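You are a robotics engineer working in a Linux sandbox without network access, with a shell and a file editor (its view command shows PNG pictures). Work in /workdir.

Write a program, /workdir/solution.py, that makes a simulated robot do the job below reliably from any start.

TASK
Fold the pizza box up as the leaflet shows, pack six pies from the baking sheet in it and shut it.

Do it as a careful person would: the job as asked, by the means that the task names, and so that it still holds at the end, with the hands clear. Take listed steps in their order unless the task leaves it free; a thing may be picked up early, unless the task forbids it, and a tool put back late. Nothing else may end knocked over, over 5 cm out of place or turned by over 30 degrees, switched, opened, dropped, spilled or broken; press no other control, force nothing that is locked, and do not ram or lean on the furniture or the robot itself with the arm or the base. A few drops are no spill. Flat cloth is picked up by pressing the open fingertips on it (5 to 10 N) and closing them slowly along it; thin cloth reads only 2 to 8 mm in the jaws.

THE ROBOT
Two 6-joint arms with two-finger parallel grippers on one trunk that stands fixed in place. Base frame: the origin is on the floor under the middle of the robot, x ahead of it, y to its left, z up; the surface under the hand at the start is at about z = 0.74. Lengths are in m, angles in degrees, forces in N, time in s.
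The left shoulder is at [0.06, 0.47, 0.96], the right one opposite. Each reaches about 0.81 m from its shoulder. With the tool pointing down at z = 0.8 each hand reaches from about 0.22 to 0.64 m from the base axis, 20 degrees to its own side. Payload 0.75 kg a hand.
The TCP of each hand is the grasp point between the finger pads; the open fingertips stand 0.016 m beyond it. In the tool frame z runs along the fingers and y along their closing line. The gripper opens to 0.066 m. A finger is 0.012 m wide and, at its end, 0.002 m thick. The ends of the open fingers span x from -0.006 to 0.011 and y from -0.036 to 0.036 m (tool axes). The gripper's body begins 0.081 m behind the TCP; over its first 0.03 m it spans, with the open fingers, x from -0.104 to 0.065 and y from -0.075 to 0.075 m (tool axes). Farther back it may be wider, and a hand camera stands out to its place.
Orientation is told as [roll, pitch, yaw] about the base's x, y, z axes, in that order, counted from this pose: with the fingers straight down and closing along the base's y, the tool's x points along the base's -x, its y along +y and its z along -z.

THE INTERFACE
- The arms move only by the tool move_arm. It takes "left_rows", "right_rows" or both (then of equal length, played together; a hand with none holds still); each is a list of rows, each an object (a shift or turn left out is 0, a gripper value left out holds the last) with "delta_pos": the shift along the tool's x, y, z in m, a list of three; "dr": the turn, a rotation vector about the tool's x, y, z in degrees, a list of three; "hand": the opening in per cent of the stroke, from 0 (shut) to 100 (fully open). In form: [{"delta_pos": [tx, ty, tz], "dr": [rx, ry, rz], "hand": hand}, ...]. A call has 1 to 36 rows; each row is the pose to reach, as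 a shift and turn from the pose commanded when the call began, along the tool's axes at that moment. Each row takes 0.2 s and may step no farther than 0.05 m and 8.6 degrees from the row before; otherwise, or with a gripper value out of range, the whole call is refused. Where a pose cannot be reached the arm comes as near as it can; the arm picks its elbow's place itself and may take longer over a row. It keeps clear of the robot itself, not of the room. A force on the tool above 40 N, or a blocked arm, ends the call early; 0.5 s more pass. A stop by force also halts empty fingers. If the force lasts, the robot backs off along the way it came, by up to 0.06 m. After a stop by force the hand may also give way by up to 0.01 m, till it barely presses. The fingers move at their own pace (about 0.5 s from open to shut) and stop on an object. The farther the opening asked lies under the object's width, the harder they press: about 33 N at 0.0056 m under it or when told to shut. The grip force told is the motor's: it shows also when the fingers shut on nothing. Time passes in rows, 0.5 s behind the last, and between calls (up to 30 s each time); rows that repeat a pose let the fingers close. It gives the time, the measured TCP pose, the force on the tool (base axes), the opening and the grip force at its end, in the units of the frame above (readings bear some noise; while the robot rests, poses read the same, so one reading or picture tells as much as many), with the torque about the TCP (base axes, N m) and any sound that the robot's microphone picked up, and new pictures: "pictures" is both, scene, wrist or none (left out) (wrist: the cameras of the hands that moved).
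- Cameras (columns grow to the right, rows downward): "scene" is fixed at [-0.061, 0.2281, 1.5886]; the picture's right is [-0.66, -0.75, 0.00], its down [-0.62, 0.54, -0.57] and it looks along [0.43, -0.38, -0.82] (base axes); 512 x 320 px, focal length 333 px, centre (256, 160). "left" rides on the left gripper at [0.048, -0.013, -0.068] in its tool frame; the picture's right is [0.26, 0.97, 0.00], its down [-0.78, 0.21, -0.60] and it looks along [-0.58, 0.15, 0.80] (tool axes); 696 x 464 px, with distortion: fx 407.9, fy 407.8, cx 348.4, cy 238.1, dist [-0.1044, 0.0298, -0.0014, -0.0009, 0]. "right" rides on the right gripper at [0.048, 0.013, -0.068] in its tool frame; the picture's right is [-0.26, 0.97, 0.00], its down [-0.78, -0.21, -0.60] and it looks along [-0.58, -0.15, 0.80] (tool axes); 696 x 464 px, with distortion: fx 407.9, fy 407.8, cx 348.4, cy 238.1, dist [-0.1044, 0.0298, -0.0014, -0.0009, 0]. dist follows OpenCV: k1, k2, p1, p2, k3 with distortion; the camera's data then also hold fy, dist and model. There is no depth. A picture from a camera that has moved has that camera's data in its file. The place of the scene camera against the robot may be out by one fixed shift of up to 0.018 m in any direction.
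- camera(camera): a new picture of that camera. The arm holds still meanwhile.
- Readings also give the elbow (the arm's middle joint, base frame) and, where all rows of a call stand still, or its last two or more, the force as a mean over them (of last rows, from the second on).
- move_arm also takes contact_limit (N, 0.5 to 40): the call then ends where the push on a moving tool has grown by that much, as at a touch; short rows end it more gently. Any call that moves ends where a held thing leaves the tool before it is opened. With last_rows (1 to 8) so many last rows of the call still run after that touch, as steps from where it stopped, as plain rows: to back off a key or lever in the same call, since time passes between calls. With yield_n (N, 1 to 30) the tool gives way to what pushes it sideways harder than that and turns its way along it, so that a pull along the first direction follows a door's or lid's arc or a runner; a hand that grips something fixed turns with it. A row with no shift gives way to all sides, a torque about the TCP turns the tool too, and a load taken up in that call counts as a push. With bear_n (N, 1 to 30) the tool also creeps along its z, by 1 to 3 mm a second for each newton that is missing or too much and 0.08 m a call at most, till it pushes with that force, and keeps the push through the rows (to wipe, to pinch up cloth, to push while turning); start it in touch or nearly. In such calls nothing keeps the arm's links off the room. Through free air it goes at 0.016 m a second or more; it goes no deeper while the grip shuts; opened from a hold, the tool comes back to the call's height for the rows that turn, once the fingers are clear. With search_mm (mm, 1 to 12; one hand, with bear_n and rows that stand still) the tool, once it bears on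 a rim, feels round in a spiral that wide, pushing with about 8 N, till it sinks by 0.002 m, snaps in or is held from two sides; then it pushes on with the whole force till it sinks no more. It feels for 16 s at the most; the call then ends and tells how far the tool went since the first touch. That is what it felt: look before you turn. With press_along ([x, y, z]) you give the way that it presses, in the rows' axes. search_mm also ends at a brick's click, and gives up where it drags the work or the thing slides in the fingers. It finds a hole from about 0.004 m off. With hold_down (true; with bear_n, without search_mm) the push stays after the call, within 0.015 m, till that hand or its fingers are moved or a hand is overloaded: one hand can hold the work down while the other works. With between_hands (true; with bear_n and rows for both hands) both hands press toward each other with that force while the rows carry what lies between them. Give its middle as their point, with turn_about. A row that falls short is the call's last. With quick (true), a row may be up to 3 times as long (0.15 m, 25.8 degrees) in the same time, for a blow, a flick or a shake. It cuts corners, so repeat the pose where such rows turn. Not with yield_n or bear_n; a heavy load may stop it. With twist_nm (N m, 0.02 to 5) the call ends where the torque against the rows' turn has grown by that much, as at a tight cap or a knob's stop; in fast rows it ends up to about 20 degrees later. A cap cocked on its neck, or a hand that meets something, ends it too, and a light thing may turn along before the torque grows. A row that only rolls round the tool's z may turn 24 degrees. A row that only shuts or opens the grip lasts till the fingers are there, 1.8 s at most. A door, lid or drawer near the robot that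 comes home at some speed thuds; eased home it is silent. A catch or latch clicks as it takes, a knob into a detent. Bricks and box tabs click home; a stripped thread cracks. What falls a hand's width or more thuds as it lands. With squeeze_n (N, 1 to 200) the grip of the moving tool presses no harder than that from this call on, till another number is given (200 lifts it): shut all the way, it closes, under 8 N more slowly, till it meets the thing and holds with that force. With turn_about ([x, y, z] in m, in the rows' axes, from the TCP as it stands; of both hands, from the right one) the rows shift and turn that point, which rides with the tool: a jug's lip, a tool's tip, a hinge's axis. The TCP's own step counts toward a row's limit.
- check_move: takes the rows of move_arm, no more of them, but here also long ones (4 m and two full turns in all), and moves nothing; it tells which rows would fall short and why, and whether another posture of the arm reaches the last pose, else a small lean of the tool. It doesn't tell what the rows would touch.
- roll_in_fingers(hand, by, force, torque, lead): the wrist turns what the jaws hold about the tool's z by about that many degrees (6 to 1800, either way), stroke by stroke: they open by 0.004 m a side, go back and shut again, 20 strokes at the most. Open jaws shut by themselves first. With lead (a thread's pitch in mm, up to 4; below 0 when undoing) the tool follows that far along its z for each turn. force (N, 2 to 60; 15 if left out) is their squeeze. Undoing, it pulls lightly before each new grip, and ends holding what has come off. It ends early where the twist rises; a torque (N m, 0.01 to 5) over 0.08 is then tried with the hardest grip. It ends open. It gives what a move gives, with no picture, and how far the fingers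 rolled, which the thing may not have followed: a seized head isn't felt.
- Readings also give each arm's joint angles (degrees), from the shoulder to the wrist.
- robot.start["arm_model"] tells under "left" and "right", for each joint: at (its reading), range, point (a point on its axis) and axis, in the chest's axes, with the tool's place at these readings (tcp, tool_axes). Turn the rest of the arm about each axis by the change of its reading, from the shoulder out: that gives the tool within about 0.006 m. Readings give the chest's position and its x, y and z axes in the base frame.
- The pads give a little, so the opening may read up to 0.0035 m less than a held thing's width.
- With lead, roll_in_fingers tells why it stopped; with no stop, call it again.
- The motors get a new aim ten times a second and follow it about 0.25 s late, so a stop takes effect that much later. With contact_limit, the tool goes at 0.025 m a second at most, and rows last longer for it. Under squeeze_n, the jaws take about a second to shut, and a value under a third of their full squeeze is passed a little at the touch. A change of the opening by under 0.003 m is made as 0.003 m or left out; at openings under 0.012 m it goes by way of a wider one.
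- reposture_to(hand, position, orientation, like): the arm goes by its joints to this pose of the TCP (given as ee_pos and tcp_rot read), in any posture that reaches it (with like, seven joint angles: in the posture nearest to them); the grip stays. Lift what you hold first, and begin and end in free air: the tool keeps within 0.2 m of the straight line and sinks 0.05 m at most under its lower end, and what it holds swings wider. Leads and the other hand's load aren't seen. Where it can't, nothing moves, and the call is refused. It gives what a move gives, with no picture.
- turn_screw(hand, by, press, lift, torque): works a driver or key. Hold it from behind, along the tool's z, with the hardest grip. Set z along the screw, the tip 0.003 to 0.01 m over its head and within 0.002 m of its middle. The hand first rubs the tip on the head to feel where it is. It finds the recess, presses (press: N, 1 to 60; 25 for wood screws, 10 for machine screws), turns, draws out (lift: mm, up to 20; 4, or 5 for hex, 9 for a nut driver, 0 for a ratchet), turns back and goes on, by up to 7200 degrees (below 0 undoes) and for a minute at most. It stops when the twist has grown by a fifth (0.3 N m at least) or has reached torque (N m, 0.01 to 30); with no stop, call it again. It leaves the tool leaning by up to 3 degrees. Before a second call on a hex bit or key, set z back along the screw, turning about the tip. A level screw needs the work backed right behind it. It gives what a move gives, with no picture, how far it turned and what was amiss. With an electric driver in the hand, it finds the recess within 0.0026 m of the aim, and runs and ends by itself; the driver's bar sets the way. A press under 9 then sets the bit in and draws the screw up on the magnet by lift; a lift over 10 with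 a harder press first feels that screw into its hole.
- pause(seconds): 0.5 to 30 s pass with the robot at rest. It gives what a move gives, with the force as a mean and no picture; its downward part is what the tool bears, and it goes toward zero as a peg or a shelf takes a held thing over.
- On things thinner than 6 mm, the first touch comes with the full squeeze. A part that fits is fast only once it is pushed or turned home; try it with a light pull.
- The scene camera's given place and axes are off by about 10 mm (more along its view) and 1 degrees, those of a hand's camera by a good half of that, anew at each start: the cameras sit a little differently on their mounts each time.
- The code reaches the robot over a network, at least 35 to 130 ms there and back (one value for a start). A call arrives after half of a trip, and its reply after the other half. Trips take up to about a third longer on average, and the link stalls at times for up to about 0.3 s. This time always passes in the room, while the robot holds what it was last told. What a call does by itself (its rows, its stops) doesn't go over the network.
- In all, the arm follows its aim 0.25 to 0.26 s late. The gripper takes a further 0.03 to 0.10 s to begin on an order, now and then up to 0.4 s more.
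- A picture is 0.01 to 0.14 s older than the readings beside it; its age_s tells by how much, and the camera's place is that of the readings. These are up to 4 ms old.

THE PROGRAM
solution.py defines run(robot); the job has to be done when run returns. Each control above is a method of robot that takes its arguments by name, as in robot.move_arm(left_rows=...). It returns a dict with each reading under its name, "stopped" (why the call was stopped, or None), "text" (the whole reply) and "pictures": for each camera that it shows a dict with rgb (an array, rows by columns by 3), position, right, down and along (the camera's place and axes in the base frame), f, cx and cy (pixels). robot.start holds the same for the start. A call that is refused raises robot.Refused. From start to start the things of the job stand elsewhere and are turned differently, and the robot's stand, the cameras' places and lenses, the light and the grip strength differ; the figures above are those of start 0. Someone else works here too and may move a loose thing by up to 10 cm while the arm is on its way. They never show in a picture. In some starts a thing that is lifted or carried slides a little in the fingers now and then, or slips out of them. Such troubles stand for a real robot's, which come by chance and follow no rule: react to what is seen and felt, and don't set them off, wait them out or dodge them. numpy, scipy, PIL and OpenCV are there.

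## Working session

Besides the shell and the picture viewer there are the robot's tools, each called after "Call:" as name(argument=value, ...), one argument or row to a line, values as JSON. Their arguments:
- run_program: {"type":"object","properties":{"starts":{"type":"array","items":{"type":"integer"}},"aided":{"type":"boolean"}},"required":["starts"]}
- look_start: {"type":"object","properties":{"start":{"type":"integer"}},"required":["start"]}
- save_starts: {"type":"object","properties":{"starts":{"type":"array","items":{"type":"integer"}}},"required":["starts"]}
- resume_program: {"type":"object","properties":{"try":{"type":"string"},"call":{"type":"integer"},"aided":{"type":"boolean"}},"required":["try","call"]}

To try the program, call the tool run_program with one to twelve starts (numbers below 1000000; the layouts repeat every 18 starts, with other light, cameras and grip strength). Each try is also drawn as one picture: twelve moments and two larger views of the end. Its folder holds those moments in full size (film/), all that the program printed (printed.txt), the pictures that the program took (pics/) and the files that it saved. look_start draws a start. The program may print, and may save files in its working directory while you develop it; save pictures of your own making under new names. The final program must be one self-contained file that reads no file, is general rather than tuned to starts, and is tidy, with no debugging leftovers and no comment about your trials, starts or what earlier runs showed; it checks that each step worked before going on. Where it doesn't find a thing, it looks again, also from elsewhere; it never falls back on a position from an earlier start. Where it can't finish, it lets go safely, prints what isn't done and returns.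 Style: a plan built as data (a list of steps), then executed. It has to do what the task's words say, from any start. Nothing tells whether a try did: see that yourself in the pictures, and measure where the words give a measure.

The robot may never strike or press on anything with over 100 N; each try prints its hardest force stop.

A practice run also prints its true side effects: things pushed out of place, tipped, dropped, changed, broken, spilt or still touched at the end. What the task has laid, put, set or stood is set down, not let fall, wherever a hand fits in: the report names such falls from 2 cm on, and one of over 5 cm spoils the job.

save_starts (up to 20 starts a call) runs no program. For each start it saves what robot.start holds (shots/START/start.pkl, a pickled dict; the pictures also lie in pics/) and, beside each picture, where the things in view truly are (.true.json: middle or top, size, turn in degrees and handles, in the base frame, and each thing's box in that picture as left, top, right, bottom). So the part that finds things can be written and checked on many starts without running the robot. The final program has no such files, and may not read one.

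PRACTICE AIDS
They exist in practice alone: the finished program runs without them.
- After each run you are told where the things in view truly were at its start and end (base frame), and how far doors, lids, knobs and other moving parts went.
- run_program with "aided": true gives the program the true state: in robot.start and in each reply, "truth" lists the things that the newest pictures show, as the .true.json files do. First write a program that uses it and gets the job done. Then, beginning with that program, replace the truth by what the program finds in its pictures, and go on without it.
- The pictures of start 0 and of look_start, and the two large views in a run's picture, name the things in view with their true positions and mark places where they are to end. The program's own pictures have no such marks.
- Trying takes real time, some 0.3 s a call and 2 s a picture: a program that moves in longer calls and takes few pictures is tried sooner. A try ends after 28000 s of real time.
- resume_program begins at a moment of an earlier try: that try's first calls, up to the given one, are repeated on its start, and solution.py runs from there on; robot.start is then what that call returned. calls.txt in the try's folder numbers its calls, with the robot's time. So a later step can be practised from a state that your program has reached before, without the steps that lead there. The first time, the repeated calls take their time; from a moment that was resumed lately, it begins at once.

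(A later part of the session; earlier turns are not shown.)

```bash
cd /workdir; cat src/b_box.py
```

```text
# ------------------------------------------------------------------ the box
# Box frame: on the table under the middle of the base, x to the far side, y to the front.

def mirrored(half):
    return half + [(-x, y) for x, y in half[::-1]]


def box_panels():
    """name: (parent, way outward, distance of the crease, outline in the flat blank)"""
    panels = {
        'base': (None, Y, 0, mirrored([(101.6, 106.6), (101.6, -106.6)])),
        'front': ('base', Y, 106.6, mirrored([(102, 157.7), (102, 106.6)])),
        'top': ('front', Y, 157.7, mirrored([(98, 164.6), (98, 157.7)])),
        'lip': ('top', Y, 164.6, mirrored([(95, 212), (98, 164.6)])),
        'back': ('base', -Y, 106.6, mirrored([(102, -106.6), (102, -157.3)])),
        'lid': ('back', -Y, 157.3, mirrored([(97, -157.3), (97, -360.2)])),
        'flap': ('lid', -Y, 360.2, mirrored([(92, -360.2), (81, -402.5)]))}
    side = [(101.6, 103.3), (152.5, 103.3), (152.5, -103.3), (101.6, -103.3)]
    ear = [(104.5, 161), (141.5, 161), (150.8, 141), (150.8, 103.3), (104.5, 103.3)]
    wing = [(97, -164), (115, -174), (129, -190), (140.5, -211), (140.5, -337.5), (97, -352.5)]
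    for name, s in (('far', 1), ('near', -1)):
        panels[name + ' side'] = ('base', s * X, 101.6, np.array(side) * [s, 1])
        panels[name + ' front ear'] = (name + ' side', Y, 103.3, np.array(ear) * [s, 1])
        panels[name + ' back ear'] = (name + ' side', -Y, 103.3, np.array(ear) * [s, -1])
        panels[name + ' wing'] = ('lid', s * X, 97, np.array(wing) * [s, 1])
    return panels


class Panel:
    """A stiff piece of the card, with points along its cut edges and along its crease."""

    def __init__(self, parent, out, at, outline):
        self.parent, self.out, self.at, self.axis = parent, out, at, np.cross(out, Z)
        corners = np.c_[outline, np.zeros(len(outline))]
        self.corners, self.length = corners, (corners @ out).max() - at
        ends = np.roll(corners, -1, 0)
        self.normals = unit(np.cross(ends - corners, Z))
        self.normals *= np.sign(((corners - corners.mean(0)) * self.normals).sum(1))[:, None]
        crease = (corners @ self.axis)[abs(corners @ out - at) < .1] if parent else [0]
        self.middle = out * at + self.axis * np.mean(crease)
        spots = np.arange(min(crease) + 8, max(crease) - 7, 11)[:, None] * self.axis + out * at
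        self.marks = spots + 1.5 * Z if self.length > 10 else []
        rim = [(a + (b - a) * t, n) for a, b, n in zip(corners, ends, self.normals)
               for t in np.linspace(0, 1, int(norm(b - a) / 7) + 1)[1:-1]]
        self.rim, self.outward = np.array(rim).transpose(1, 0, 2)

    def holds(self, points, margin=0.):
        return ((points @ self.normals.T - (self.corners * self.normals).sum(1)) < margin).all(-1)


PANELS = {name: Panel(*data) for name, data in box_panels().items()}
PANELS['base'].marks = np.array([(s * x, 99.8, .5) for s in (1, -1) for x in range(43, 70, 6)])     # the slots
RIM, BACKED, MARK, FOLD = range(4)      # a cut edge against the room, one against card, a dark line, an inner corner
PLACE = ['x', 'y', 'z', 'roll', 'pitch', 'yaw']
for _name, _panel in PANELS.items():
    _joined = np.any([other.holds(_panel.rim + .5 * _panel.outward) for other in PANELS.values()], 0)
    _panel.rim, _panel.outward = _panel.rim[~_joined], _panel.outward[~_joined]


def flat_box(x, y, yaw, z=740.):
    return dict(dict.fromkeys(PLACE + list(PANELS)[1:], 0.), x=x, y=y, z=z, yaw=yaw)


def box_pose(box):
    return pose(rot(Z, box['yaw']) @ rot(Y, box['pitch']) @ rot(X, box['roll']), (box['x'], box['y'], box['z']))


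def frames(box):
    """For each panel the map from the flat blank (z from the card's middle) to the room."""
    result = {'base': box_pose(box) @ shift(z=1.5)}
    for name, panel in PANELS.items():
        if panel.parent:
            R, point = rot(panel.axis, box[name]), panel.out * panel.at
            result[name] = result[panel.parent] @ pose(R, point - R @ point)
    return result


# ------------------------------------------------------------------ seeing

PIE_RADIUS, PIE_TOP = 24.5, 23.     # the top's height is counted from the table


def sample(image, pixels, order=1, outside=0.):
    return map_coordinates(image, [pixels[..., 1], pixels[..., 0]], order=order, cval=outside)


def finger_corners(width, height):
    """Corners of the two fingers, so far above their tips, in the hand's frame."""
    xs, ys = (-5 - .338 * height, 4.9 + .208 * height), (.09 * height, 1.9 + .426 * height)
    return np.array([[(x, s * (width / 2 + y), -height) for x in xs for y in ys] for s in (1, -1)])


def clipped(polygon, near=25.):
    """What lies in front of the camera of a polygon in its frame."""
    if polygon[:, 2].min() > near:
        return polygon
    result = []
    for a, b in zip(polygon, np.roll(polygon, -1, 0)):
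        if a[2] > near:
            result.append(a)
        if (a[2] > near) != (b[2] > near):
            result.append(a + (b - a) * (near - a[2]) / (b[2] - a[2]))
    return np.array(result)


class View:
    """A hand camera's picture without distortion, sorted into card, pie, background and hidden."""

    def __init__(self, arm, shot):
        self.arm, self.q, self.width = arm, arm.q.copy(), arm.width
        self.K = np.array([[shot['f'], 0, shot['cx']], [0, shot.get('fy', shot['f']), shot['cy']], [0, 0, 1.]])
        rgb = cv2.undistort(shot['rgb'], self.K, np.array(shot.get('dist', np.zeros(5)), float))
        self.rgb = rgb.astype(np.float32)
        self.grey = self.rgb.mean(2)
        soft = cv2.GaussianBlur(self.rgb, (0, 0), 1.)
        bright = soft.max(2)
        grain = cv2.blur(abs(self.grey - cv2.GaussianBlur(self.grey, (0, 0), 3)), (15, 15))
        table = ((grain > .03 * (cv2.blur(self.grey, (15, 15)) + 30)) & (bright > 60)
                 & (soft[..., 0] - soft[..., 2] < .2 * (soft[..., 0] + soft[..., 2] + 20)))
        if table.mean() > .08:
            arm.white = np.median(soft[table], 0) / np.median(soft[table], 0).mean()
        R, G, B = np.moveaxis(soft / arm.white, 2, 0).astype(np.float32)
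        self.brown = np.minimum(G - B, .75 * (R - B))
        self.tint = tint = self.brown / (G + B + 20)
        self.pie = cv2.morphologyEx(((tint > .3) & (R > G)).astype(np.uint8), cv2.MORPH_OPEN, np.ones((5, 5)))
        self.card = (tint > .085) & (R > G) & (bright > 35)
        level = np.median(bright[self.card]) if self.card.sum() > 100 else 150
        dark = ((bright < .42 * level) & (tint < .085)).astype(np.uint8)
        self.fingers = np.zeros_like(dark)
        for finger in np.concatenate([finger_corners(self.width, h) for h in (0, 55)], 1):
            outline = cv2.convexHull(self.pixels(carry(inv(arm.mount), finger)).astype(np.int32))
            cv2.fillConvexPoly(self.fingers, outline, 1)
        self.hidden = cv2.dilate(cv2.morphologyEx(dark, cv2.MORPH_OPEN, np.ones((15, 15))) | self.pie | self.fingers, np.ones((9, 9)))
        votes = np.where(self.hidden, 0, np.where(self.card, 1., -1.)).astype(np.float32)
        self.votes = cv2.resize(votes, None, fx=.25, fy=.25, interpolation=cv2.INTER_AREA)
        self.locate()

    def locate(self):
        self.pose = self.arm.forward(self.q + self.arm.offsets) @ self.arm.mount
        self.back = inv(self.pose)

    def pixels(self, points):
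        return (points / np.maximum(points[..., 2:], 1)) @ self.K[:2].T

    def project(self, points):
        return self.pixels(carry(self.back, points))

    def pies(self, height):
        """The middles of the pies whose tops lie at that height, the clearest first."""
        spots = np.stack(np.meshgrid(np.arange(120., 760), np.arange(-620., 480), [height]), -1)[:, :, 0]
        glossy = cv2.dilate(self.pie, np.ones((41, 41))) & (self.rgb[..., 0] > .85 * cv2.dilate(self.rgb[..., 0] * self.pie, np.ones((41, 41))))
        votes = np.clip((self.tint - np.where(glossy, .17, .27)) / .05, -1, 1) * (cv2.dilate(self.fingers, np.ones((5, 5))) == 0)
        votes = sample(votes, self.project(spots)) * (norm(spots - self.pose[:3, 3], axis=-1) < 3 * (self.pose[2, 3] - height))
        radius = np.hypot(*np.mgrid[-31:32, -31:32])
        kernel = np.clip(PIE_RADIUS - radius, -1, 1) * (radius < 31)
        score, found = cv2.filter2D(votes, -1, kernel / abs(kernel).sum()), []
        while score.max() > .55:
            found.append(spots.reshape(-1, 3)[score.argmax(), :2])
            score[norm(spots[..., :2] - found[-1], axis=-1) < 40] = 0
        return found

    def overlap(self, box):
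        """How well the box's silhouette covers the card in the picture: 1 at best."""
        mask = np.zeros(self.votes.shape, np.uint8)
        for name, F in frames(box).items():
            polygon = clipped(carry(self.back @ F, PANELS[name].corners))
            if len(polygon):
                cv2.fillConvexPoly(mask, np.round(self.pixels(polygon) * 4 - 6).astype(np.int32), 1, shift=4)
        return self.votes[mask > 0].sum() / (self.votes.clip(0).sum() + 1)

    def edges(self, box):
        """The box's lines in view: their panels, points in the blank, pixels, normals and kinds."""
        F, eye, parts = frames(box), self.pose[:3, 3], []
        for name, panel in PANELS.items():
            spot = carry(inv(F[name]), eye)
            face = np.sign(spot[2]) * np.where(((spot - panel.rim) * panel.outward).sum(1, keepdims=True) > 0, -1.5, 1.5)
            parts.append((name, panel.rim + face * Z, panel.outward, panel.outward * 3 + 2 * face * Z, RIM))
            if spot[2] > 0 and len(panel.marks):
                across = np.tile(panel.out, (len(panel.marks), 1))
                if name == 'base' or abs(box[name]) < 20 and name != 'lip':
                    parts.append((name, panel.marks, across, across, MARK))
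                elif 20 <= box[name] < 110 and spot[2] > 50 and carry(inv(F[panel.parent]), eye)[2] > 50:
                    parts.append((name, panel.marks + (across + .7 * Z) * box[name] / 65, across, across, FOLD))
        names, kinds = (np.concatenate([[part[k]] * len(part[1]) for part in parts]) for k in (0, 4))
        flat = np.vstack([part[1] for part in parts])
        points = np.vstack([carry(F[part[0]], part[1]) for part in parts])
        ways = np.vstack([np.cross(part[2], Z) @ F[part[0]][:3, :3].T for part in parts])
        across = unit(np.cross(ways, points - eye))
        across *= np.sign((np.vstack([part[3] @ F[part[0]][:3, :3].T for part in parts]) * across).sum(1))[:, None]
        seen = carry(self.back, points)[:, 2] > 40
        for name, panel in PANELS.items():
            start, end = carry(inv(F[name]), eye), carry(inv(F[name]), points + 2.5 * across)
            t = start[2] / np.where(start[2] == end[:, 2], 1e-9, start[2] - end[:, 2])
            hit = (t > 0) & panel.holds(start + (end - start) * t[:, None], 1.) & (names != name)
            seen &= ~(hit & (t < 1))
            kinds[hit & (kinds == RIM)] = BACKED
        pixels = self.project(points)
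        normals = unit(self.project(points + ways) - pixels)[:, ::-1] * [1, -1]
        normals *= np.sign(((self.project(points + across) - pixels) * normals).sum(1, keepdims=True))
        seen &= sample(self.hidden, pixels, 0, 1) == 0
        return names[seen], flat[seen], pixels[seen], normals[seen], kinds[seen]

    def matches(self, box, reach):
        """Pair the box's lines with lines in the picture within so many pixels of them."""
        names, flat, pixels, normals, kinds = self.edges(box)
        steps = np.arange(-reach - 4, reach + 4.1, .5)
        spots = (pixels[:, None, None] + steps[:, None, None] * normals[:, None, None]
                 + np.arange(-3, 4, 2)[:, None] * (normals[:, ::-1] * [1, -1])[:, None, None])
        free = sample(self.hidden, spots[:, :, 1], 0, 1) == 0
        brown, grey = sample(self.brown, spots).mean(2), np.log(sample(self.grey, spots).mean(2) + 10)
        fall = -gaussian_filter1d(brown, 2.5, axis=1, order=1) / (brown.max(1, keepdims=True, initial=0) + 8)
        ridge = gaussian_filter1d(grey, 4, axis=1, order=2)
        step = abs(gaussian_filter1d(grey, 3, axis=1, order=1))
        signal = np.select([kinds[:, None] == kind for kind in (RIM, MARK, FOLD)], [fall / .03, ridge / .0012, step / .012])
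        signal = np.where(minimum_filter1d(free, 13, axis=1), signal, 0)
        rows, best = np.arange(len(pixels)), signal[:, 7:-7].argmax(1) + 7
        before, peak, after = (signal[rows, best + k] for k in (-1, 0, 1))
        sought = (kinds != BACKED) & free[:, len(steps) // 2 - 8:len(steps) // 2 + 9].all(1)
        found = sought & (peak > 1) & (peak >= before) & (peak >= after) & (np.minimum(before, after) > 0)
        off = steps[best] + .25 * (before - after) / np.minimum(before + after - 2 * peak, -1e-9)
        return names[found], flat[found], (pixels + off[:, None] * normals)[found], normals[found], sought.sum()


def climb(views, box, spread, fine=.06):
    """Shift and bend the box, within about spread, till its silhouette covers the card best."""
    def score(b):
        return sum(view.overlap(b) for view in views) - 2e-4 * sum(((b[k] - box[k]) / s) ** 2 for k, s in spread.items())
    best, top, step = box, score(box), 1.
    while step > fine:
        before = top
        for key, size in spread.items():
            for sign in (1, -1):
                trial = dict(best, **{key: best[key] + sign * step * size})
                value = score(trial)
                if value > top:
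                    best, top = trial, value
                    break
        step *= 1 if top > before + 1e-4 else .5
    return best


def fit(views, box, prior, spread, reaches=(12, 6, 3, 3)):
    """Lay the box's edges on those in the pictures. Gives the box, the share that fits and the covariance."""
    keys, sizes = list(spread), np.array(list(spread.values()))
    middle = np.array([prior[k] for k in keys])
    for reach in reaches:
        pairs = [view.matches(box, reach) for view in views]

        def misses(values):
            F, result = frames(dict(box, **dict(zip(keys, values)))), []
            for view, (names, flat, pixels, normals, _) in zip(views, pairs):
                points = flat.copy()
                for name in set(names):
                    points[names == name] = carry(F[name], flat[names == name])
                result.append(((view.project(points) - pixels) * normals).sum(1))
            return np.concatenate(result)

        def residuals(values):
            scale = max(reach / 4, .8)
            far = misses(values) / scale
            return np.r_[np.sign(far) * np.sqrt(np.log1p(far ** 2)) * .7, (values - middle) / sizes]

        result = least_squares(residuals, [box[k] for k in keys], x_scale=sizes, max_nfev=12)
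        box = dict(box, **dict(zip(keys, result.x)))
    share = (abs(misses(result.x)) < 1.8).sum() / (sum(pair[4] for pair in pairs) + 5)
    return box, share, inv(result.jac.T @ result.jac)


def search(view, box, xs, ys, yaws):
    """The places on a grid where the box covers the card best."""
    trials = [dict(box, x=x, y=y, yaw=yaw) for x in xs for y in ys for yaw in yaws]
    return sorted(trials, key=view.overlap)[:-4:-1]
```

```bash
cd /workdir; cat src/c_cal.py; sed -n 1,330p src/d_job.py
```

```text
# ------------------------------------------------------------------ calibration

PARK = {'left': hand_at(300, 330, 980), 'right': hand_at(300, -620, 980)}
SURVEY = {'right': [(320, -330, 1050, 90, 30, -20), (280, -545, 970, 100, -10, -30), (360, -585, 950, 105, -10, -20),
                    (370, -150, 1020, -20, 30, 5), (340, -130, 1010, -20, -10, -20), (300, -130, 975, -85, 15, 25),
                    (315, -130, 940, -90, -5, 20)],
          'left': [(345, 20, 1000, -125, 20, 25), (335, 150, 905, -95, -10, 25), (275, -45, 960, -95, 5, 30),
                   (395, 140, 935, -75, 0, -35), (340, 85, 905, -50, -30, -35), (355, 50, 1060, 0, 30, -35)]}
LOOSE = dict(x=25, y=25, z=12, roll=2.5, pitch=2.5, yaw=4)


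def finger_lines(width):
    """Points on the edges that outline the fingers for their camera, and a second point along each edge."""
    points = [(start + (end - start) * t, start + (end - start) * (t + .01))
              for low, high in zip(finger_corners(width, 0), finger_corners(width, 26))
              for start, end, ts in ((low[0], high[0], np.linspace(.08, 1, 10)), (low[3], high[3], np.linspace(.08, .7, 8)),
                                     (low[0], low[2], np.linspace(.2, 1, 6)))
              for t in ts]
    return np.array(points).transpose(1, 0, 2)


def finger_misses(view, mount, pixels, normals):
    return ((view.pixels(carry(inv(mount), finger_lines(view.width)[0])) - pixels) * normals).sum(1)


def find_fingers(views):
    """Set the camera's mount by the fingers' outline, and give that outline: pixels and normals."""
    view, arm = views[0], views[0].arm
    grey = np.mean([v.grey for v in views], 0)
    points, ahead = finger_lines(view.width)
    inside = np.repeat([[-3.5, s * (view.width / 2 + 3), -12] for s in (1, -1)], len(points) // 2, 0)

    def outline(mount):
        pixels, further, inner = (view.pixels(carry(inv(mount), p)) for p in (points, ahead, inside))
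        normals = unit(further - pixels)[:, ::-1] * [1, -1]
        return pixels, normals * np.sign(((pixels - inner) * normals).sum(1))[:, None]

    grid = np.stack(np.meshgrid(np.arange(-16., 17), np.arange(-16., 17), np.arange(-21, 22, 1.5)), -1).reshape(-1, 3)
    pixels, normals = view.pixels(carry(inv(arm.mount), points) - grid[:, None]), outline(arm.mount)[1]
    soft = np.log(cv2.GaussianBlur(grey, (0, 0), 2) + 20)
    contrast = np.minimum(sample(soft, pixels + 4 * normals, 0) - sample(soft, pixels - 4 * normals, 0), .6)
    given, change = arm.mount, np.r_[0, 0, 0, grid[contrast.mean(1).argmax()]]
    for reach in (12, 6, 3):
        pixels, normals = outline(given @ twist(change))
        steps = np.arange(-reach - 3, reach + 3.1, .25)
        profile = sample(cv2.GaussianBlur(grey, (0, 0), .7), pixels[:, None] + steps[:, None] * normals[:, None]) + 30
        rise = gaussian_filter1d(profile, 4, axis=1, order=1) / gaussian_filter1d(profile, 16, axis=1) ** .5
        pixels = pixels + steps[12 + rise[:, 12:-12].argmax(1), None] * normals
        change = least_squares(lambda c: np.r_[finger_misses(view, given @ twist(c), pixels, normals),
                                               c / [1, 1, 1, 15, 15, 15]], change, loss='soft_l1').x
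    arm.mount = given @ twist(change)
    return pixels, normals


def calibrate(series):
    """Find the joints' offsets and the cameras' mounts from pictures of the flat blank. Gives the blank, or None."""
    arms, sights = [views[0].arm for views in series], []
    outlines = [find_fingers(views) for views in series]
    box = flat_box(380, -280, 0)
    grid = np.arange(-160, 161, 32), np.arange(-224, 225, 32), np.arange(-40, 41, 8)
    for view in sum(series, []):
        view.locate()
        starts = search(view, box, box['x'] + grid[0], box['y'] + grid[1], box['yaw'] + grid[2])
        rough = max((climb([view], start, LOOSE) for start in starts), key=view.overlap)
        seen, share, doubt = fit([view], rough, rough, LOOSE)
        if share > .55:
            lever = np.eye(6)
            lever[:3, 3:] = np.cross(np.eye(3), box_pose(seen)[:3, 3] - carry(view.pose, 250 * Z)).T * np.radians(1)
            doubt = doubt + lever @ np.diag([1.2] * 3 + [.25] * 3) ** 2 @ lever.T
            sights.append((view, box_pose(seen), inv(np.linalg.cholesky(doubt))))
            box = flat_box(seen['x'], seen['y'], seen['yaw'])
            grid = np.arange(-48, 49, 24), np.arange(-48, 49, 24), np.arange(-8, 9, 8)

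    def unpack(values):
        return ({arm: (values[12 * i:12 * i + 6], arm.mount @ twist(values[12 * i + 6:12 * i + 12]))
                 for i, arm in enumerate(arms)}, flat_box(*values[-4:]))

    def misses(values):
        settings, blank = unpack(values)
        for view, seen, weight in sights:
            offsets, mount = settings[view.arm]
            due = view.pose @ inv(view.arm.forward(view.q + offsets) @ mount) @ box_pose(blank)
            yield weight @ np.r_[due[:3, 3] - seen[:3, 3], rotvec(due @ inv(seen))]

    def residuals(values):
        settings = unpack(values)[0]
        fingers = [finger_misses(views[0], settings[views[0].arm][1], *outline) / 2
                   for views, outline in zip(series, outlines)]
        prior = values[:-4] / np.tile([3] * 6 + [.6] * 3 + [3] * 3, len(arms))
        return np.concatenate([*misses(values), *fingers, prior, [(values[-1] - 740) / 8]])

    values = least_squares(residuals, np.r_[np.zeros(12 * len(arms)), box['x'], box['y'], box['yaw'], 740],
                           loss='soft_l1', f_scale=1.5).x
    good = [sight[0].arm for sight, miss in zip(sights, misses(values)) if norm(miss) < 6]
    print('calibration', np.array([norm(miss) for miss in misses(values)]), values)     # DEV
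    if any(good.count(views[0].arm) < len(views) - 2 for views in series):
        return None
    settings, box = unpack(values)
    for arm in arms:
        arm.offsets, arm.mount = settings[arm]
    return box


# ------------------------------------------------------------------ the job

ON_TABLE = dict(z=1.5, roll=.3, pitch=.3)
CREASES = {     # where a flap is pinched along its crease, and the way the camera looks meanwhile
    'far side': (60, Y), 'near side': (70, Y), 'lip': (0, X), 'top': (0, X), 'front': (0, X), 'flap': (0, X), 'far wing': (0, -Y), 'near wing': (0, -Y)}
PINCHES = {     # the force of that pinch, the pull inward, and how far the flap lags; a hard pinch breaks the top's other crease
    'top': (5.5, 5, 8), 'front': (16, 5, 0), 'flap': (15, 7, -6)}

ROLL = [    # the inner fingertip out from the front crease and its height, the opening, and the push
    (-26, 62, 60, 1), (-40, 55, 60, 3), (-42, 47, 60, 9), (-43, 39, 56, 9), (-44, 36, 42, 6), (-62, 28, 38, 5), (-58, 18, 31, 3)]

SWEEPS = {      # the resting fingertip's place; the jaws' bearing and opening going in and coming back; the ear's angle after it
    'in': ((88.5, 86), [(47, 66), (30, 52), (0, 34), (-43, 20), (-43, 8)], [(-43, 50)], 72),
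    'square': ((45, 66), [(26, 66), (14, 48), (14, 36), (30, 22), (46, 20)], [(30, 24), (16, 46)], 90)}

LIFT = [    # angles of the back wall, the lid and its flap, and how long they are held
    (30, 0, 85, 0), (60, 0, 75, 0), (90, 6, 58, 10), (50, 20, 70, 0), (30, 68, 58, 8), (26, 24, 95, 0), (22, 20, 114, 1)]

SHUT = [    # angles of the back wall and the lid, the fingertip's place across and along the lid, and the hand's swing about it
    (15, 15, -70, 165, 0), (25, 22, -70, 165, 0), (40, 28, -75, 150, 0), (60, 42, -85, 120, 0), (68, 50, -87, 95, 0),
    (68, 50, -87, 95, 42), (68, 50, -46, 95, 42), (76, 57, -46, 92, 42), (82, 64, -46, 88, 42), (82, 64, -78, 88, 42)]
BEHIND_LID = hand_at(400, -560, 1050, -60)
HIGH_UP = [(340, -400, 1090, 90, 20), (280, -200, 1050, 0, 20)]

SLOTS = [(-57, -39), (57, -39), (0, -60), (57, 41), (-57, 41), (0, 19)]     # the pies' places in the box
RELAYS = [np.array([x, y]) for x in range(340, 450, 20) for y in range(-90, 60, 20)]
PIE_VIEWS = [('left', (340, 260, 1090, -90, 20)), ('left', (280, 20, 1040, 0, 5)), ('left', (280, 260, 1090, -90, 5)),
             ('right', HIGH_UP[0]), ('right', HIGH_UP[1]), ('right', (280, -100, 1090, -45, 5))]
PIE_GRIP, PIE_SQUEEZE = 10, 4      # the fingertips' height above the table, and their force
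TILTS = {'right': (0, 16, -14), 'left': (0, 12, 22, 30, 37, -12)}
PALM = [(x, s * y, -97) for x, y in ((61, 20), (25, 75), (-25, 75), (-108, 20)) for s in (1, -1)]
PLANK = [160, 833]                  # how far forward and how high the robot's body reaches


def astride(C, sign, inset, height, lean, width=STROKE):
    """The hand with one fingertip so far short of C's origin, and the other one out along C's x."""
    return C @ shift(-inset, 0, height) @ turn(Y, -lean) @ shift(width / 2) @ turn(Z, 90 * sign) @ DOWN


class Job:
    def __init__(self, robot):
        self.robot, self.left, self.right = robot, Arm(robot, 'left'), Arm(robot, 'right')
        self.box = self.table = None
        self.slips = dict.fromkeys(CREASES, 0)

    # -------------------------------------------------------------- looking

    def survey(self):
        """Find the blank, and with it how the arms and their cameras truly stand."""
        self.left.swing(PARK['left'])
        for _ in range(3):
            series = []
            for arm in (self.right, self.left):
                series.append([])
                for place in SURVEY[arm.side]:
                    arm.swing(hand_at(*place))
                    series[-1].append(View(arm, arm.shoot()))
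                arm.swing(PARK[arm.side])
            self.box = calibrate(series)
            if self.box:
                self.table = self.box['z']
                return
        raise Trouble('the blank was not found')

    def locate(self, views, hinges):
        """Fit the box to the pictures, starting from what is known. Gives the share of its lines that fit, and the box."""
        known = dict(self.box, z=self.table, roll=0, pitch=0)
        hinges = {**{name: 8 for name in list(PANELS)[1:] if abs(known[name]) > 8}, **hinges}
        spread, results = dict(x=10, y=10, yaw=3, **hinges), []
        rough = climb(views, known, spread)
        for start in [rough] + [climb(views, dict(rough, x=rough['x'] + x, y=rough['y'] + y), dict(spread, x=1, y=1))
                                for x, y in ((0, 8), (0, -8), (8, 0), (-8, 0))]:
            box, share, _ = fit(views, start, start, dict(spread, **ON_TABLE))
            results.append((share + 2 * np.mean([view.overlap(box) for view in views]), share, box))
        _, share, box = max(results, key=lambda result: result[0])
        return share, dict(box, **{name: max(box[name], 0.) for name in hinges if 'ear' not in name})

    def look(self, place, hinges={}):
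        """Bring the box's place and its angles up to date with a picture from place(), a pose that follows the box."""
        for sought in range(3):
            self.right.swing(place())
            view = View(self.right, self.right.shoot())
            share, box = self.locate([view], hinges)
            report(self, view, box, share, hinges)     # DEV
            if apart(box_pose(box), self.level())[0] < 20 and (share > .5 or sought):
                self.box = box
                return view
            self.find_box(hinges)
        raise Trouble('the box is not found')

    def find_box(self, hinges):
        """Seek the box all round its last place, with pictures from high up."""
        views, known = [], dict(self.box, z=self.table, roll=0, pitch=0)
        for place in HIGH_UP:
            self.right.swing(hand_at(*place))
            views.append(View(self.right, self.right.shoot()))
        steps = np.arange(-125, 126, 25)
        starts = search(views[0], known, known['x'] + steps, known['y'] + steps, known['yaw'] + np.arange(-40, 41, 10))
        self.box = max((climb(views, start, dict(x=20, y=20, yaw=8, **hinges)) for start in starts),
                       key=lambda box: sum(view.overlap(box) for view in views))
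        share, self.box = self.locate(views, hinges)
        report(self, views[-1], self.box, share, hinges)     # DEV

    def level(self):
        return box_pose(dict(self.box, z=self.table, roll=0, pitch=0))

    def overview(self, end, hinges={}):
        """Look along the box toward its front (end 1) or its back (-1)."""
        self.look(lambda: self.level() @ hand_at(0, -20 * end, 165, 90 * end), hinges)

    def crease(self, name, along=0.):
        """A frame on the table under a crease of a panel lying flat: x points out over the flap."""
        panel = PANELS[name]
        F = frames(dict(self.box, z=self.table, roll=0, pitch=0))[panel.parent]
        out = F[:3, :3] @ panel.out
        return shift(*carry(F, panel.middle + along * panel.axis - 1.5 * Z)) @ turn(Z, np.degrees(np.arctan2(out[1], out[0])))

    def edge(self, name):
        """How far out and how high the end of a flap stands from its crease."""
        if name == 'front':
            return self.profile(name, 'top', 1.5) + [1.5, -1.5]
        end = 'lip' if name == 'top' else name
        return self.profile(name, end, PANELS[end].length, 0) - [0, 1.5]

    def profile(self, crease, name, along, face=-1.5, **angles):
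        """How far out from a crease and how high a point of a panel is, so far along its outer face."""
        panel, F = PANELS[name], frames(dict(self.box, z=self.table, roll=0, pitch=0, **angles))[name]
        return carry(inv(self.crease(crease)) @ F, panel.middle + panel.out * along + face * Z)[[0, 2]]

    # -------------------------------------------------------------- folding with one hand

    def over(self, name, height, lean=0., inset=7., width=STROKE):
        """The right hand open above a flap, one fingertip inside the crease; and which finger that is."""
        along, way = CREASES[name]
        C = self.crease(name, along)
        sign = np.sign(C[:3, 1] @ box_pose(self.box)[:3, :3] @ way)
        return astride(C, sign, inset, height, lean, width), sign

    def inspect(self, name, spread=4):
        self.look(lambda: self.over(name, 125)[0], {name: spread})

    def bent(self, name, angle, held=False):
        """Note that a crease has been bent that far: it keeps about six tenths of it."""
        self.box[name] = max(self.box[name], .6 * angle - 9 * (not held))

    def pry(self, name):
        """Hold the card down inside the crease, pinch the flap's end lightly, and roll the hand over the fingertip."""
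        arm, C, sign = self.right, self.crease(name), self.over(name, 0)[1]
        (out, high), axis, inward, start = self.edge(name), C[:3, 1], -C[:3, 0], self.box[name]
        low = high < 6 or start < 28 and name not in ('top', 'front')
        lean, roll = -1.7 * low, min(52, 86 - start)
        squeeze, pull, give = PINCHES.get(name, (16.5, 9, -6))
        squeeze *= 1 + .12 * min(self.slips[name], 2)
        clear = max(4 + np.hypot(out, high * low), self.profile(name, 'lip', 47)[0] - 3 if name == 'front' else 0)
        inset = min(12, STROKE - clear)
        width, shut = inset + clear, inset + out - 18
        arm.travel([self.over(name, height, lean, inset - aside, width)[0]
                    for height, aside in ((110, 5), (60, 5), (22, 2))], width)
        arm.settle(self.over(name, 6, lean, inset, width)[0], width, step=8, within=1.5)
        arm.press(21, 3 * inward)
        going = arm.bear(21, [(shift(*(clear - out) / 2 * min(t, 1) * inward), shut) for t in 2 * ramp(8)], 3 * inward, squeeze_n=5.5)
        show(self, name, 'close')     # DEV
        if going and low:       # down to the table, where the outer fingertip has the whole edge to hold
            dip = np.degrees(((arm.finger(-sign) - arm.finger(sign))[2] + 3.3) / arm.width)
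            going = arm.bear(21, [(about(arm.finger(sign), axis, max(dip, 0)), None)] * 3, 5 * inward, squeeze_n=4)
        marks = [mark for mark in (0, 3, 6, 9, 12, 15, 19, 24, 30, 37, 44) if mark < roll - 3] + [roll]
        for before, after in zip(marks, marks[1:]):
            drag = .8 * inward * (pull > 5 and start < 20 and after < 35)
            steps = [(shift(*drag * t) @ about(arm.finger(sign), axis, (before - after) * t), None) for t in ramp(2 + (after > 24))]
            limit = squeeze + 1.5 - 11.5 * np.sin(np.radians(before)) if before else 8.5     # leaning adds to the pinch
            if not (going and arm.bear(22, steps, (pull if start < 20 else 5) * inward, squeeze_n=max(min(squeeze, limit), 5.5))):
                break
            if VERBOSE > 100: show(self, name, 'r')     # DEV
            if arm.width < shut + 2 and start < 12:
                self.slips[name] += 1
                self.box[name] = max(start, .6 * (start + before) - 9)
                break
            self.bent(name, start + after - give)
        else:
            arm.read(self.robot.pause(seconds=10))
            self.bent(name, start + roll - give, True)
        show(self, name, 'roll')     # DEV
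        self.let_go(C, sign)

    def let_go(self, C, sign):
        """Open the jaws and right the hand while the flap springs back, then leave inward and upward."""
        arm = self.right
        lean = np.degrees(np.arcsin(arm.pose[:3, 2] @ C[:3, 0]))
        arm.bear(10, [(shift(*-2 * sign * arm.pose[:3, 1]), arm.width + 3.5)] * 4, squeeze_n=200)
        arm.pivot(10, sign, C[:3, 1], max(lean - 12, 0), min(arm.width + 26, STROKE))
        arm.ease([(shift(*(10 * Z - 3 * C[:3, 0]) * t), None) for t in ramp(3)])
        arm.rise(100)

    def overbend(self, name, goal):
        """Hold the card down well inside the crease, and push the flap over with the other finger."""
        arm, C, sign = self.right, self.crease(name), self.over(name, 0)[1]
        out, lean = self.edge(name)[0], 42
        inset = min(STROKE - out - 5, norm(self.edge(name)) * (.86 if name == 'top' else 1.06))
        width = min(inset + out + 8, STROKE)
        angle = min(goal, 105 + 60 * inset / norm(self.edge(name)))     # as far as the finger has a lever
        arm.travel([self.over(name, height, 0, inset, width)[0] for height in (100, 60, 22)], width)
        arm.settle(self.over(name, 6, 2, inset, width)[0], width, step=8)
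        arm.press(17)
        show(self, name, 'press')     # DEV
        arm.pivot(17, sign, -C[:3, 1], 10, inset + 6)
        arm.pivot(17, sign, -C[:3, 1], lean - 12)
        show(self, name, 'lean')     # DEV
        for _ in range(4):
            out, _, high = carry(inv(C), arm.finger(-sign)) - 1.5 * Z
            slant = np.radians(180 - min(angle + 8, goal) - 9 * (name == 'top'))
            gap = (out * np.sin(slant) + high * np.cos(slant) - 1.5) / np.sin(slant + np.radians(lean))
            if gap < 1.5 or arm.width < 9:
                break
            arm.pivot(17, sign, Z, 0, max(arm.width - np.clip(gap, 3.2, 13), 6))
            show(self, name, 'over')     # DEV
        arm.read(self.robot.pause(seconds=12))
        self.bent(name, angle, True)
        arm.pivot(17, sign, Z, 0, inset + 12)
        arm.pivot(17, sign, C[:3, 1], lean - 8)
        show(self, name, 'back')     # DEV
        arm.ease([(shift(z=8 * t), None) for t in ramp(3)])
        arm.rise(90)

    def raise_flap(self, name, rest, goal=None):
        """Bend a flap up from flat, and on to the goal if there is one, till it springs back no farther than to rest."""
        bends = 0
        for _ in range(16):
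            self.inspect(name)
            if self.box[name] > rest - 3 * max(bends - 2, 0):
                return
            if goal is None or self.box[name] < 41:
                self.pry(name)
            else:
                self.overbend(name, goal + 3 * max(bends - 1, 0))
                bends += 1
        raise Trouble(f'the {name} does not stay up')

    def gripping(self, name, point, lift=0., way=Y):
        """The right hand coming down on a standing panel, its fingertips at a point of it."""
        F = frames(self.box)[name]
        across = F[:3, 2]
        down = unit(across * across[2] - Z)
        T = pose(np.c_[np.cross(across, down), across, down], carry(F, point) - lift * down)
        return T if T[:3, 0] @ way < 0 else T @ turn(Z, 180)

    def square(self, name):
        """Set a side upright between the fingers."""
        arm, spot = self.right, np.array([120 * np.sign(PANELS[name].middle[0]), 40, 0])
        out, self.box[name] = self.crease(name)[:3, 0], 94
        arm.swing(shift(*8 * out) @ self.gripping(name, spot, 90))
        arm.travel([shift(*8 * out) @ self.gripping(name, spot, lift) for lift in (70, 0)], 40)
        arm.travel([self.gripping(name, spot)] * 4, 0, squeeze_n=200)
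        show(self, name, 'square')     # DEV
        arm.nudge([(shift(), 24)] * 3)
        arm.rise(70)
        self.box[name] = 88
        show(self, name, 'free')     # DEV

    def move_box(self, x, y, yaw):
        """Take the box by its far side and set it at that place, unless it stands there."""
        arm, spot = self.right, (128, -40, 0)
        for _ in range(4):
            self.inspect('far side')
            goal = dict(self.box, x=x, y=y, yaw=yaw)
            far, turned = apart(box_pose(goal), box_pose(self.box))
            if far < 13 and turned < 3.5:
                return
            arm.swing(self.gripping('far side', spot, 90))
            arm.travel([self.gripping('far side', spot, lift) for lift in (60, 0)], 44)
            arm.nudge([(shift(), 0)] * 4, squeeze_n=200)
            arm.travel([box_pose(goal) @ inv(box_pose(self.box)) @ arm.pose], step=15, angle=3)
            self.box = goal
            arm.nudge([(shift(), 30)] * 3)
            arm.rise(70)
        raise Trouble('the box does not move to its place')

    def reach_far_side(self):
        """Slide the flat blank nearer under two fingertips if its far side is hard to reach."""
        arm = self.right
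        for _ in range(3):
            q = arm.posture(self.over('far side', 125)[0])
            if q is not None and q[2] > 48:
                return
            spot = self.level() @ hand_at(-30, -70, 0, 90)
            way = np.array([min(420 - self.box['x'], 0), min(-260 - self.box['y'], 0), 0])
            arm.swing(shift(z=90) @ spot)
            arm.travel([shift(z=height) @ spot for height in (40, 6)], STROKE, step=12)
            arm.press(14)
            arm.bear(14, [(shift(*way * t), None) for t in ramp(30)])
            arm.ease([(shift(z=12 * t), None) for t in ramp(3)])
            arm.rise(90)
            self.find_box({})
        raise Trouble('the blank does not slide into reach')

    def free_near_side(self):
        """Draw the blank out from the robot's body if the hand has no room at its near side."""
        if self.crease('near side', CREASES['near side'][0])[0, 3] < 290:
            self.move_box(392, -320, -6)

    def fold_ear(self, name, sweep):
        """Hold the base down with one fingertip, and sweep the ear in with the other finger."""
        arm, (x, y), path, back, due = self.right, *SWEEPS[sweep]
        sx, sy = np.sign(PANELS[name].middle[:2])
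        self.overview(sy)
        for _ in range(3):
            C = self.level() @ shift(x * sx - 1.5, y * sy) @ turn(Z, 90 * sy - path[0][0] * sx * sy)
            arm.travel([astride(C, -sy, 0, height, 4) for height in (110, 55, 22)], STROKE)
            arm.settle(astride(C, -sy, 0, 6, 4), STROKE, step=8)
            arm.press(19)
            show(self, name, 'press')     # DEV
            for (before, _), (after, width) in zip(path + back, path[1:] + back):
                arm.pivot(19, -sy, sx * sy * Z, before - after, width)
                show(self, name, 'turn')     # DEV
                if (after, width) == path[-1]:
                    arm.read(self.robot.pause(seconds=10))
            inward = self.level()[:3, :3] @ [-sx * max(x - 68, 0), -3 * sy, 0]     # clear of the side, which would cling
            arm.ease([(shift(z=12 * t), None) for t in ramp(3)] + [(shift(*12 * Z + inward * t), None) for t in ramp(3)])
            arm.rise(100)
            self.box[name] = due
            self.overview(sy, {name: 8})
            if self.box[name] > due - 15:
                return
        raise Trouble(f'the {name} does not stay in')

    def roll_over(self):
        """Draw the front wall upright by its inner wall, and press that over the ears; begin anew if it jams on one."""
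        arm = self.right
        for attempt in range(3):
```

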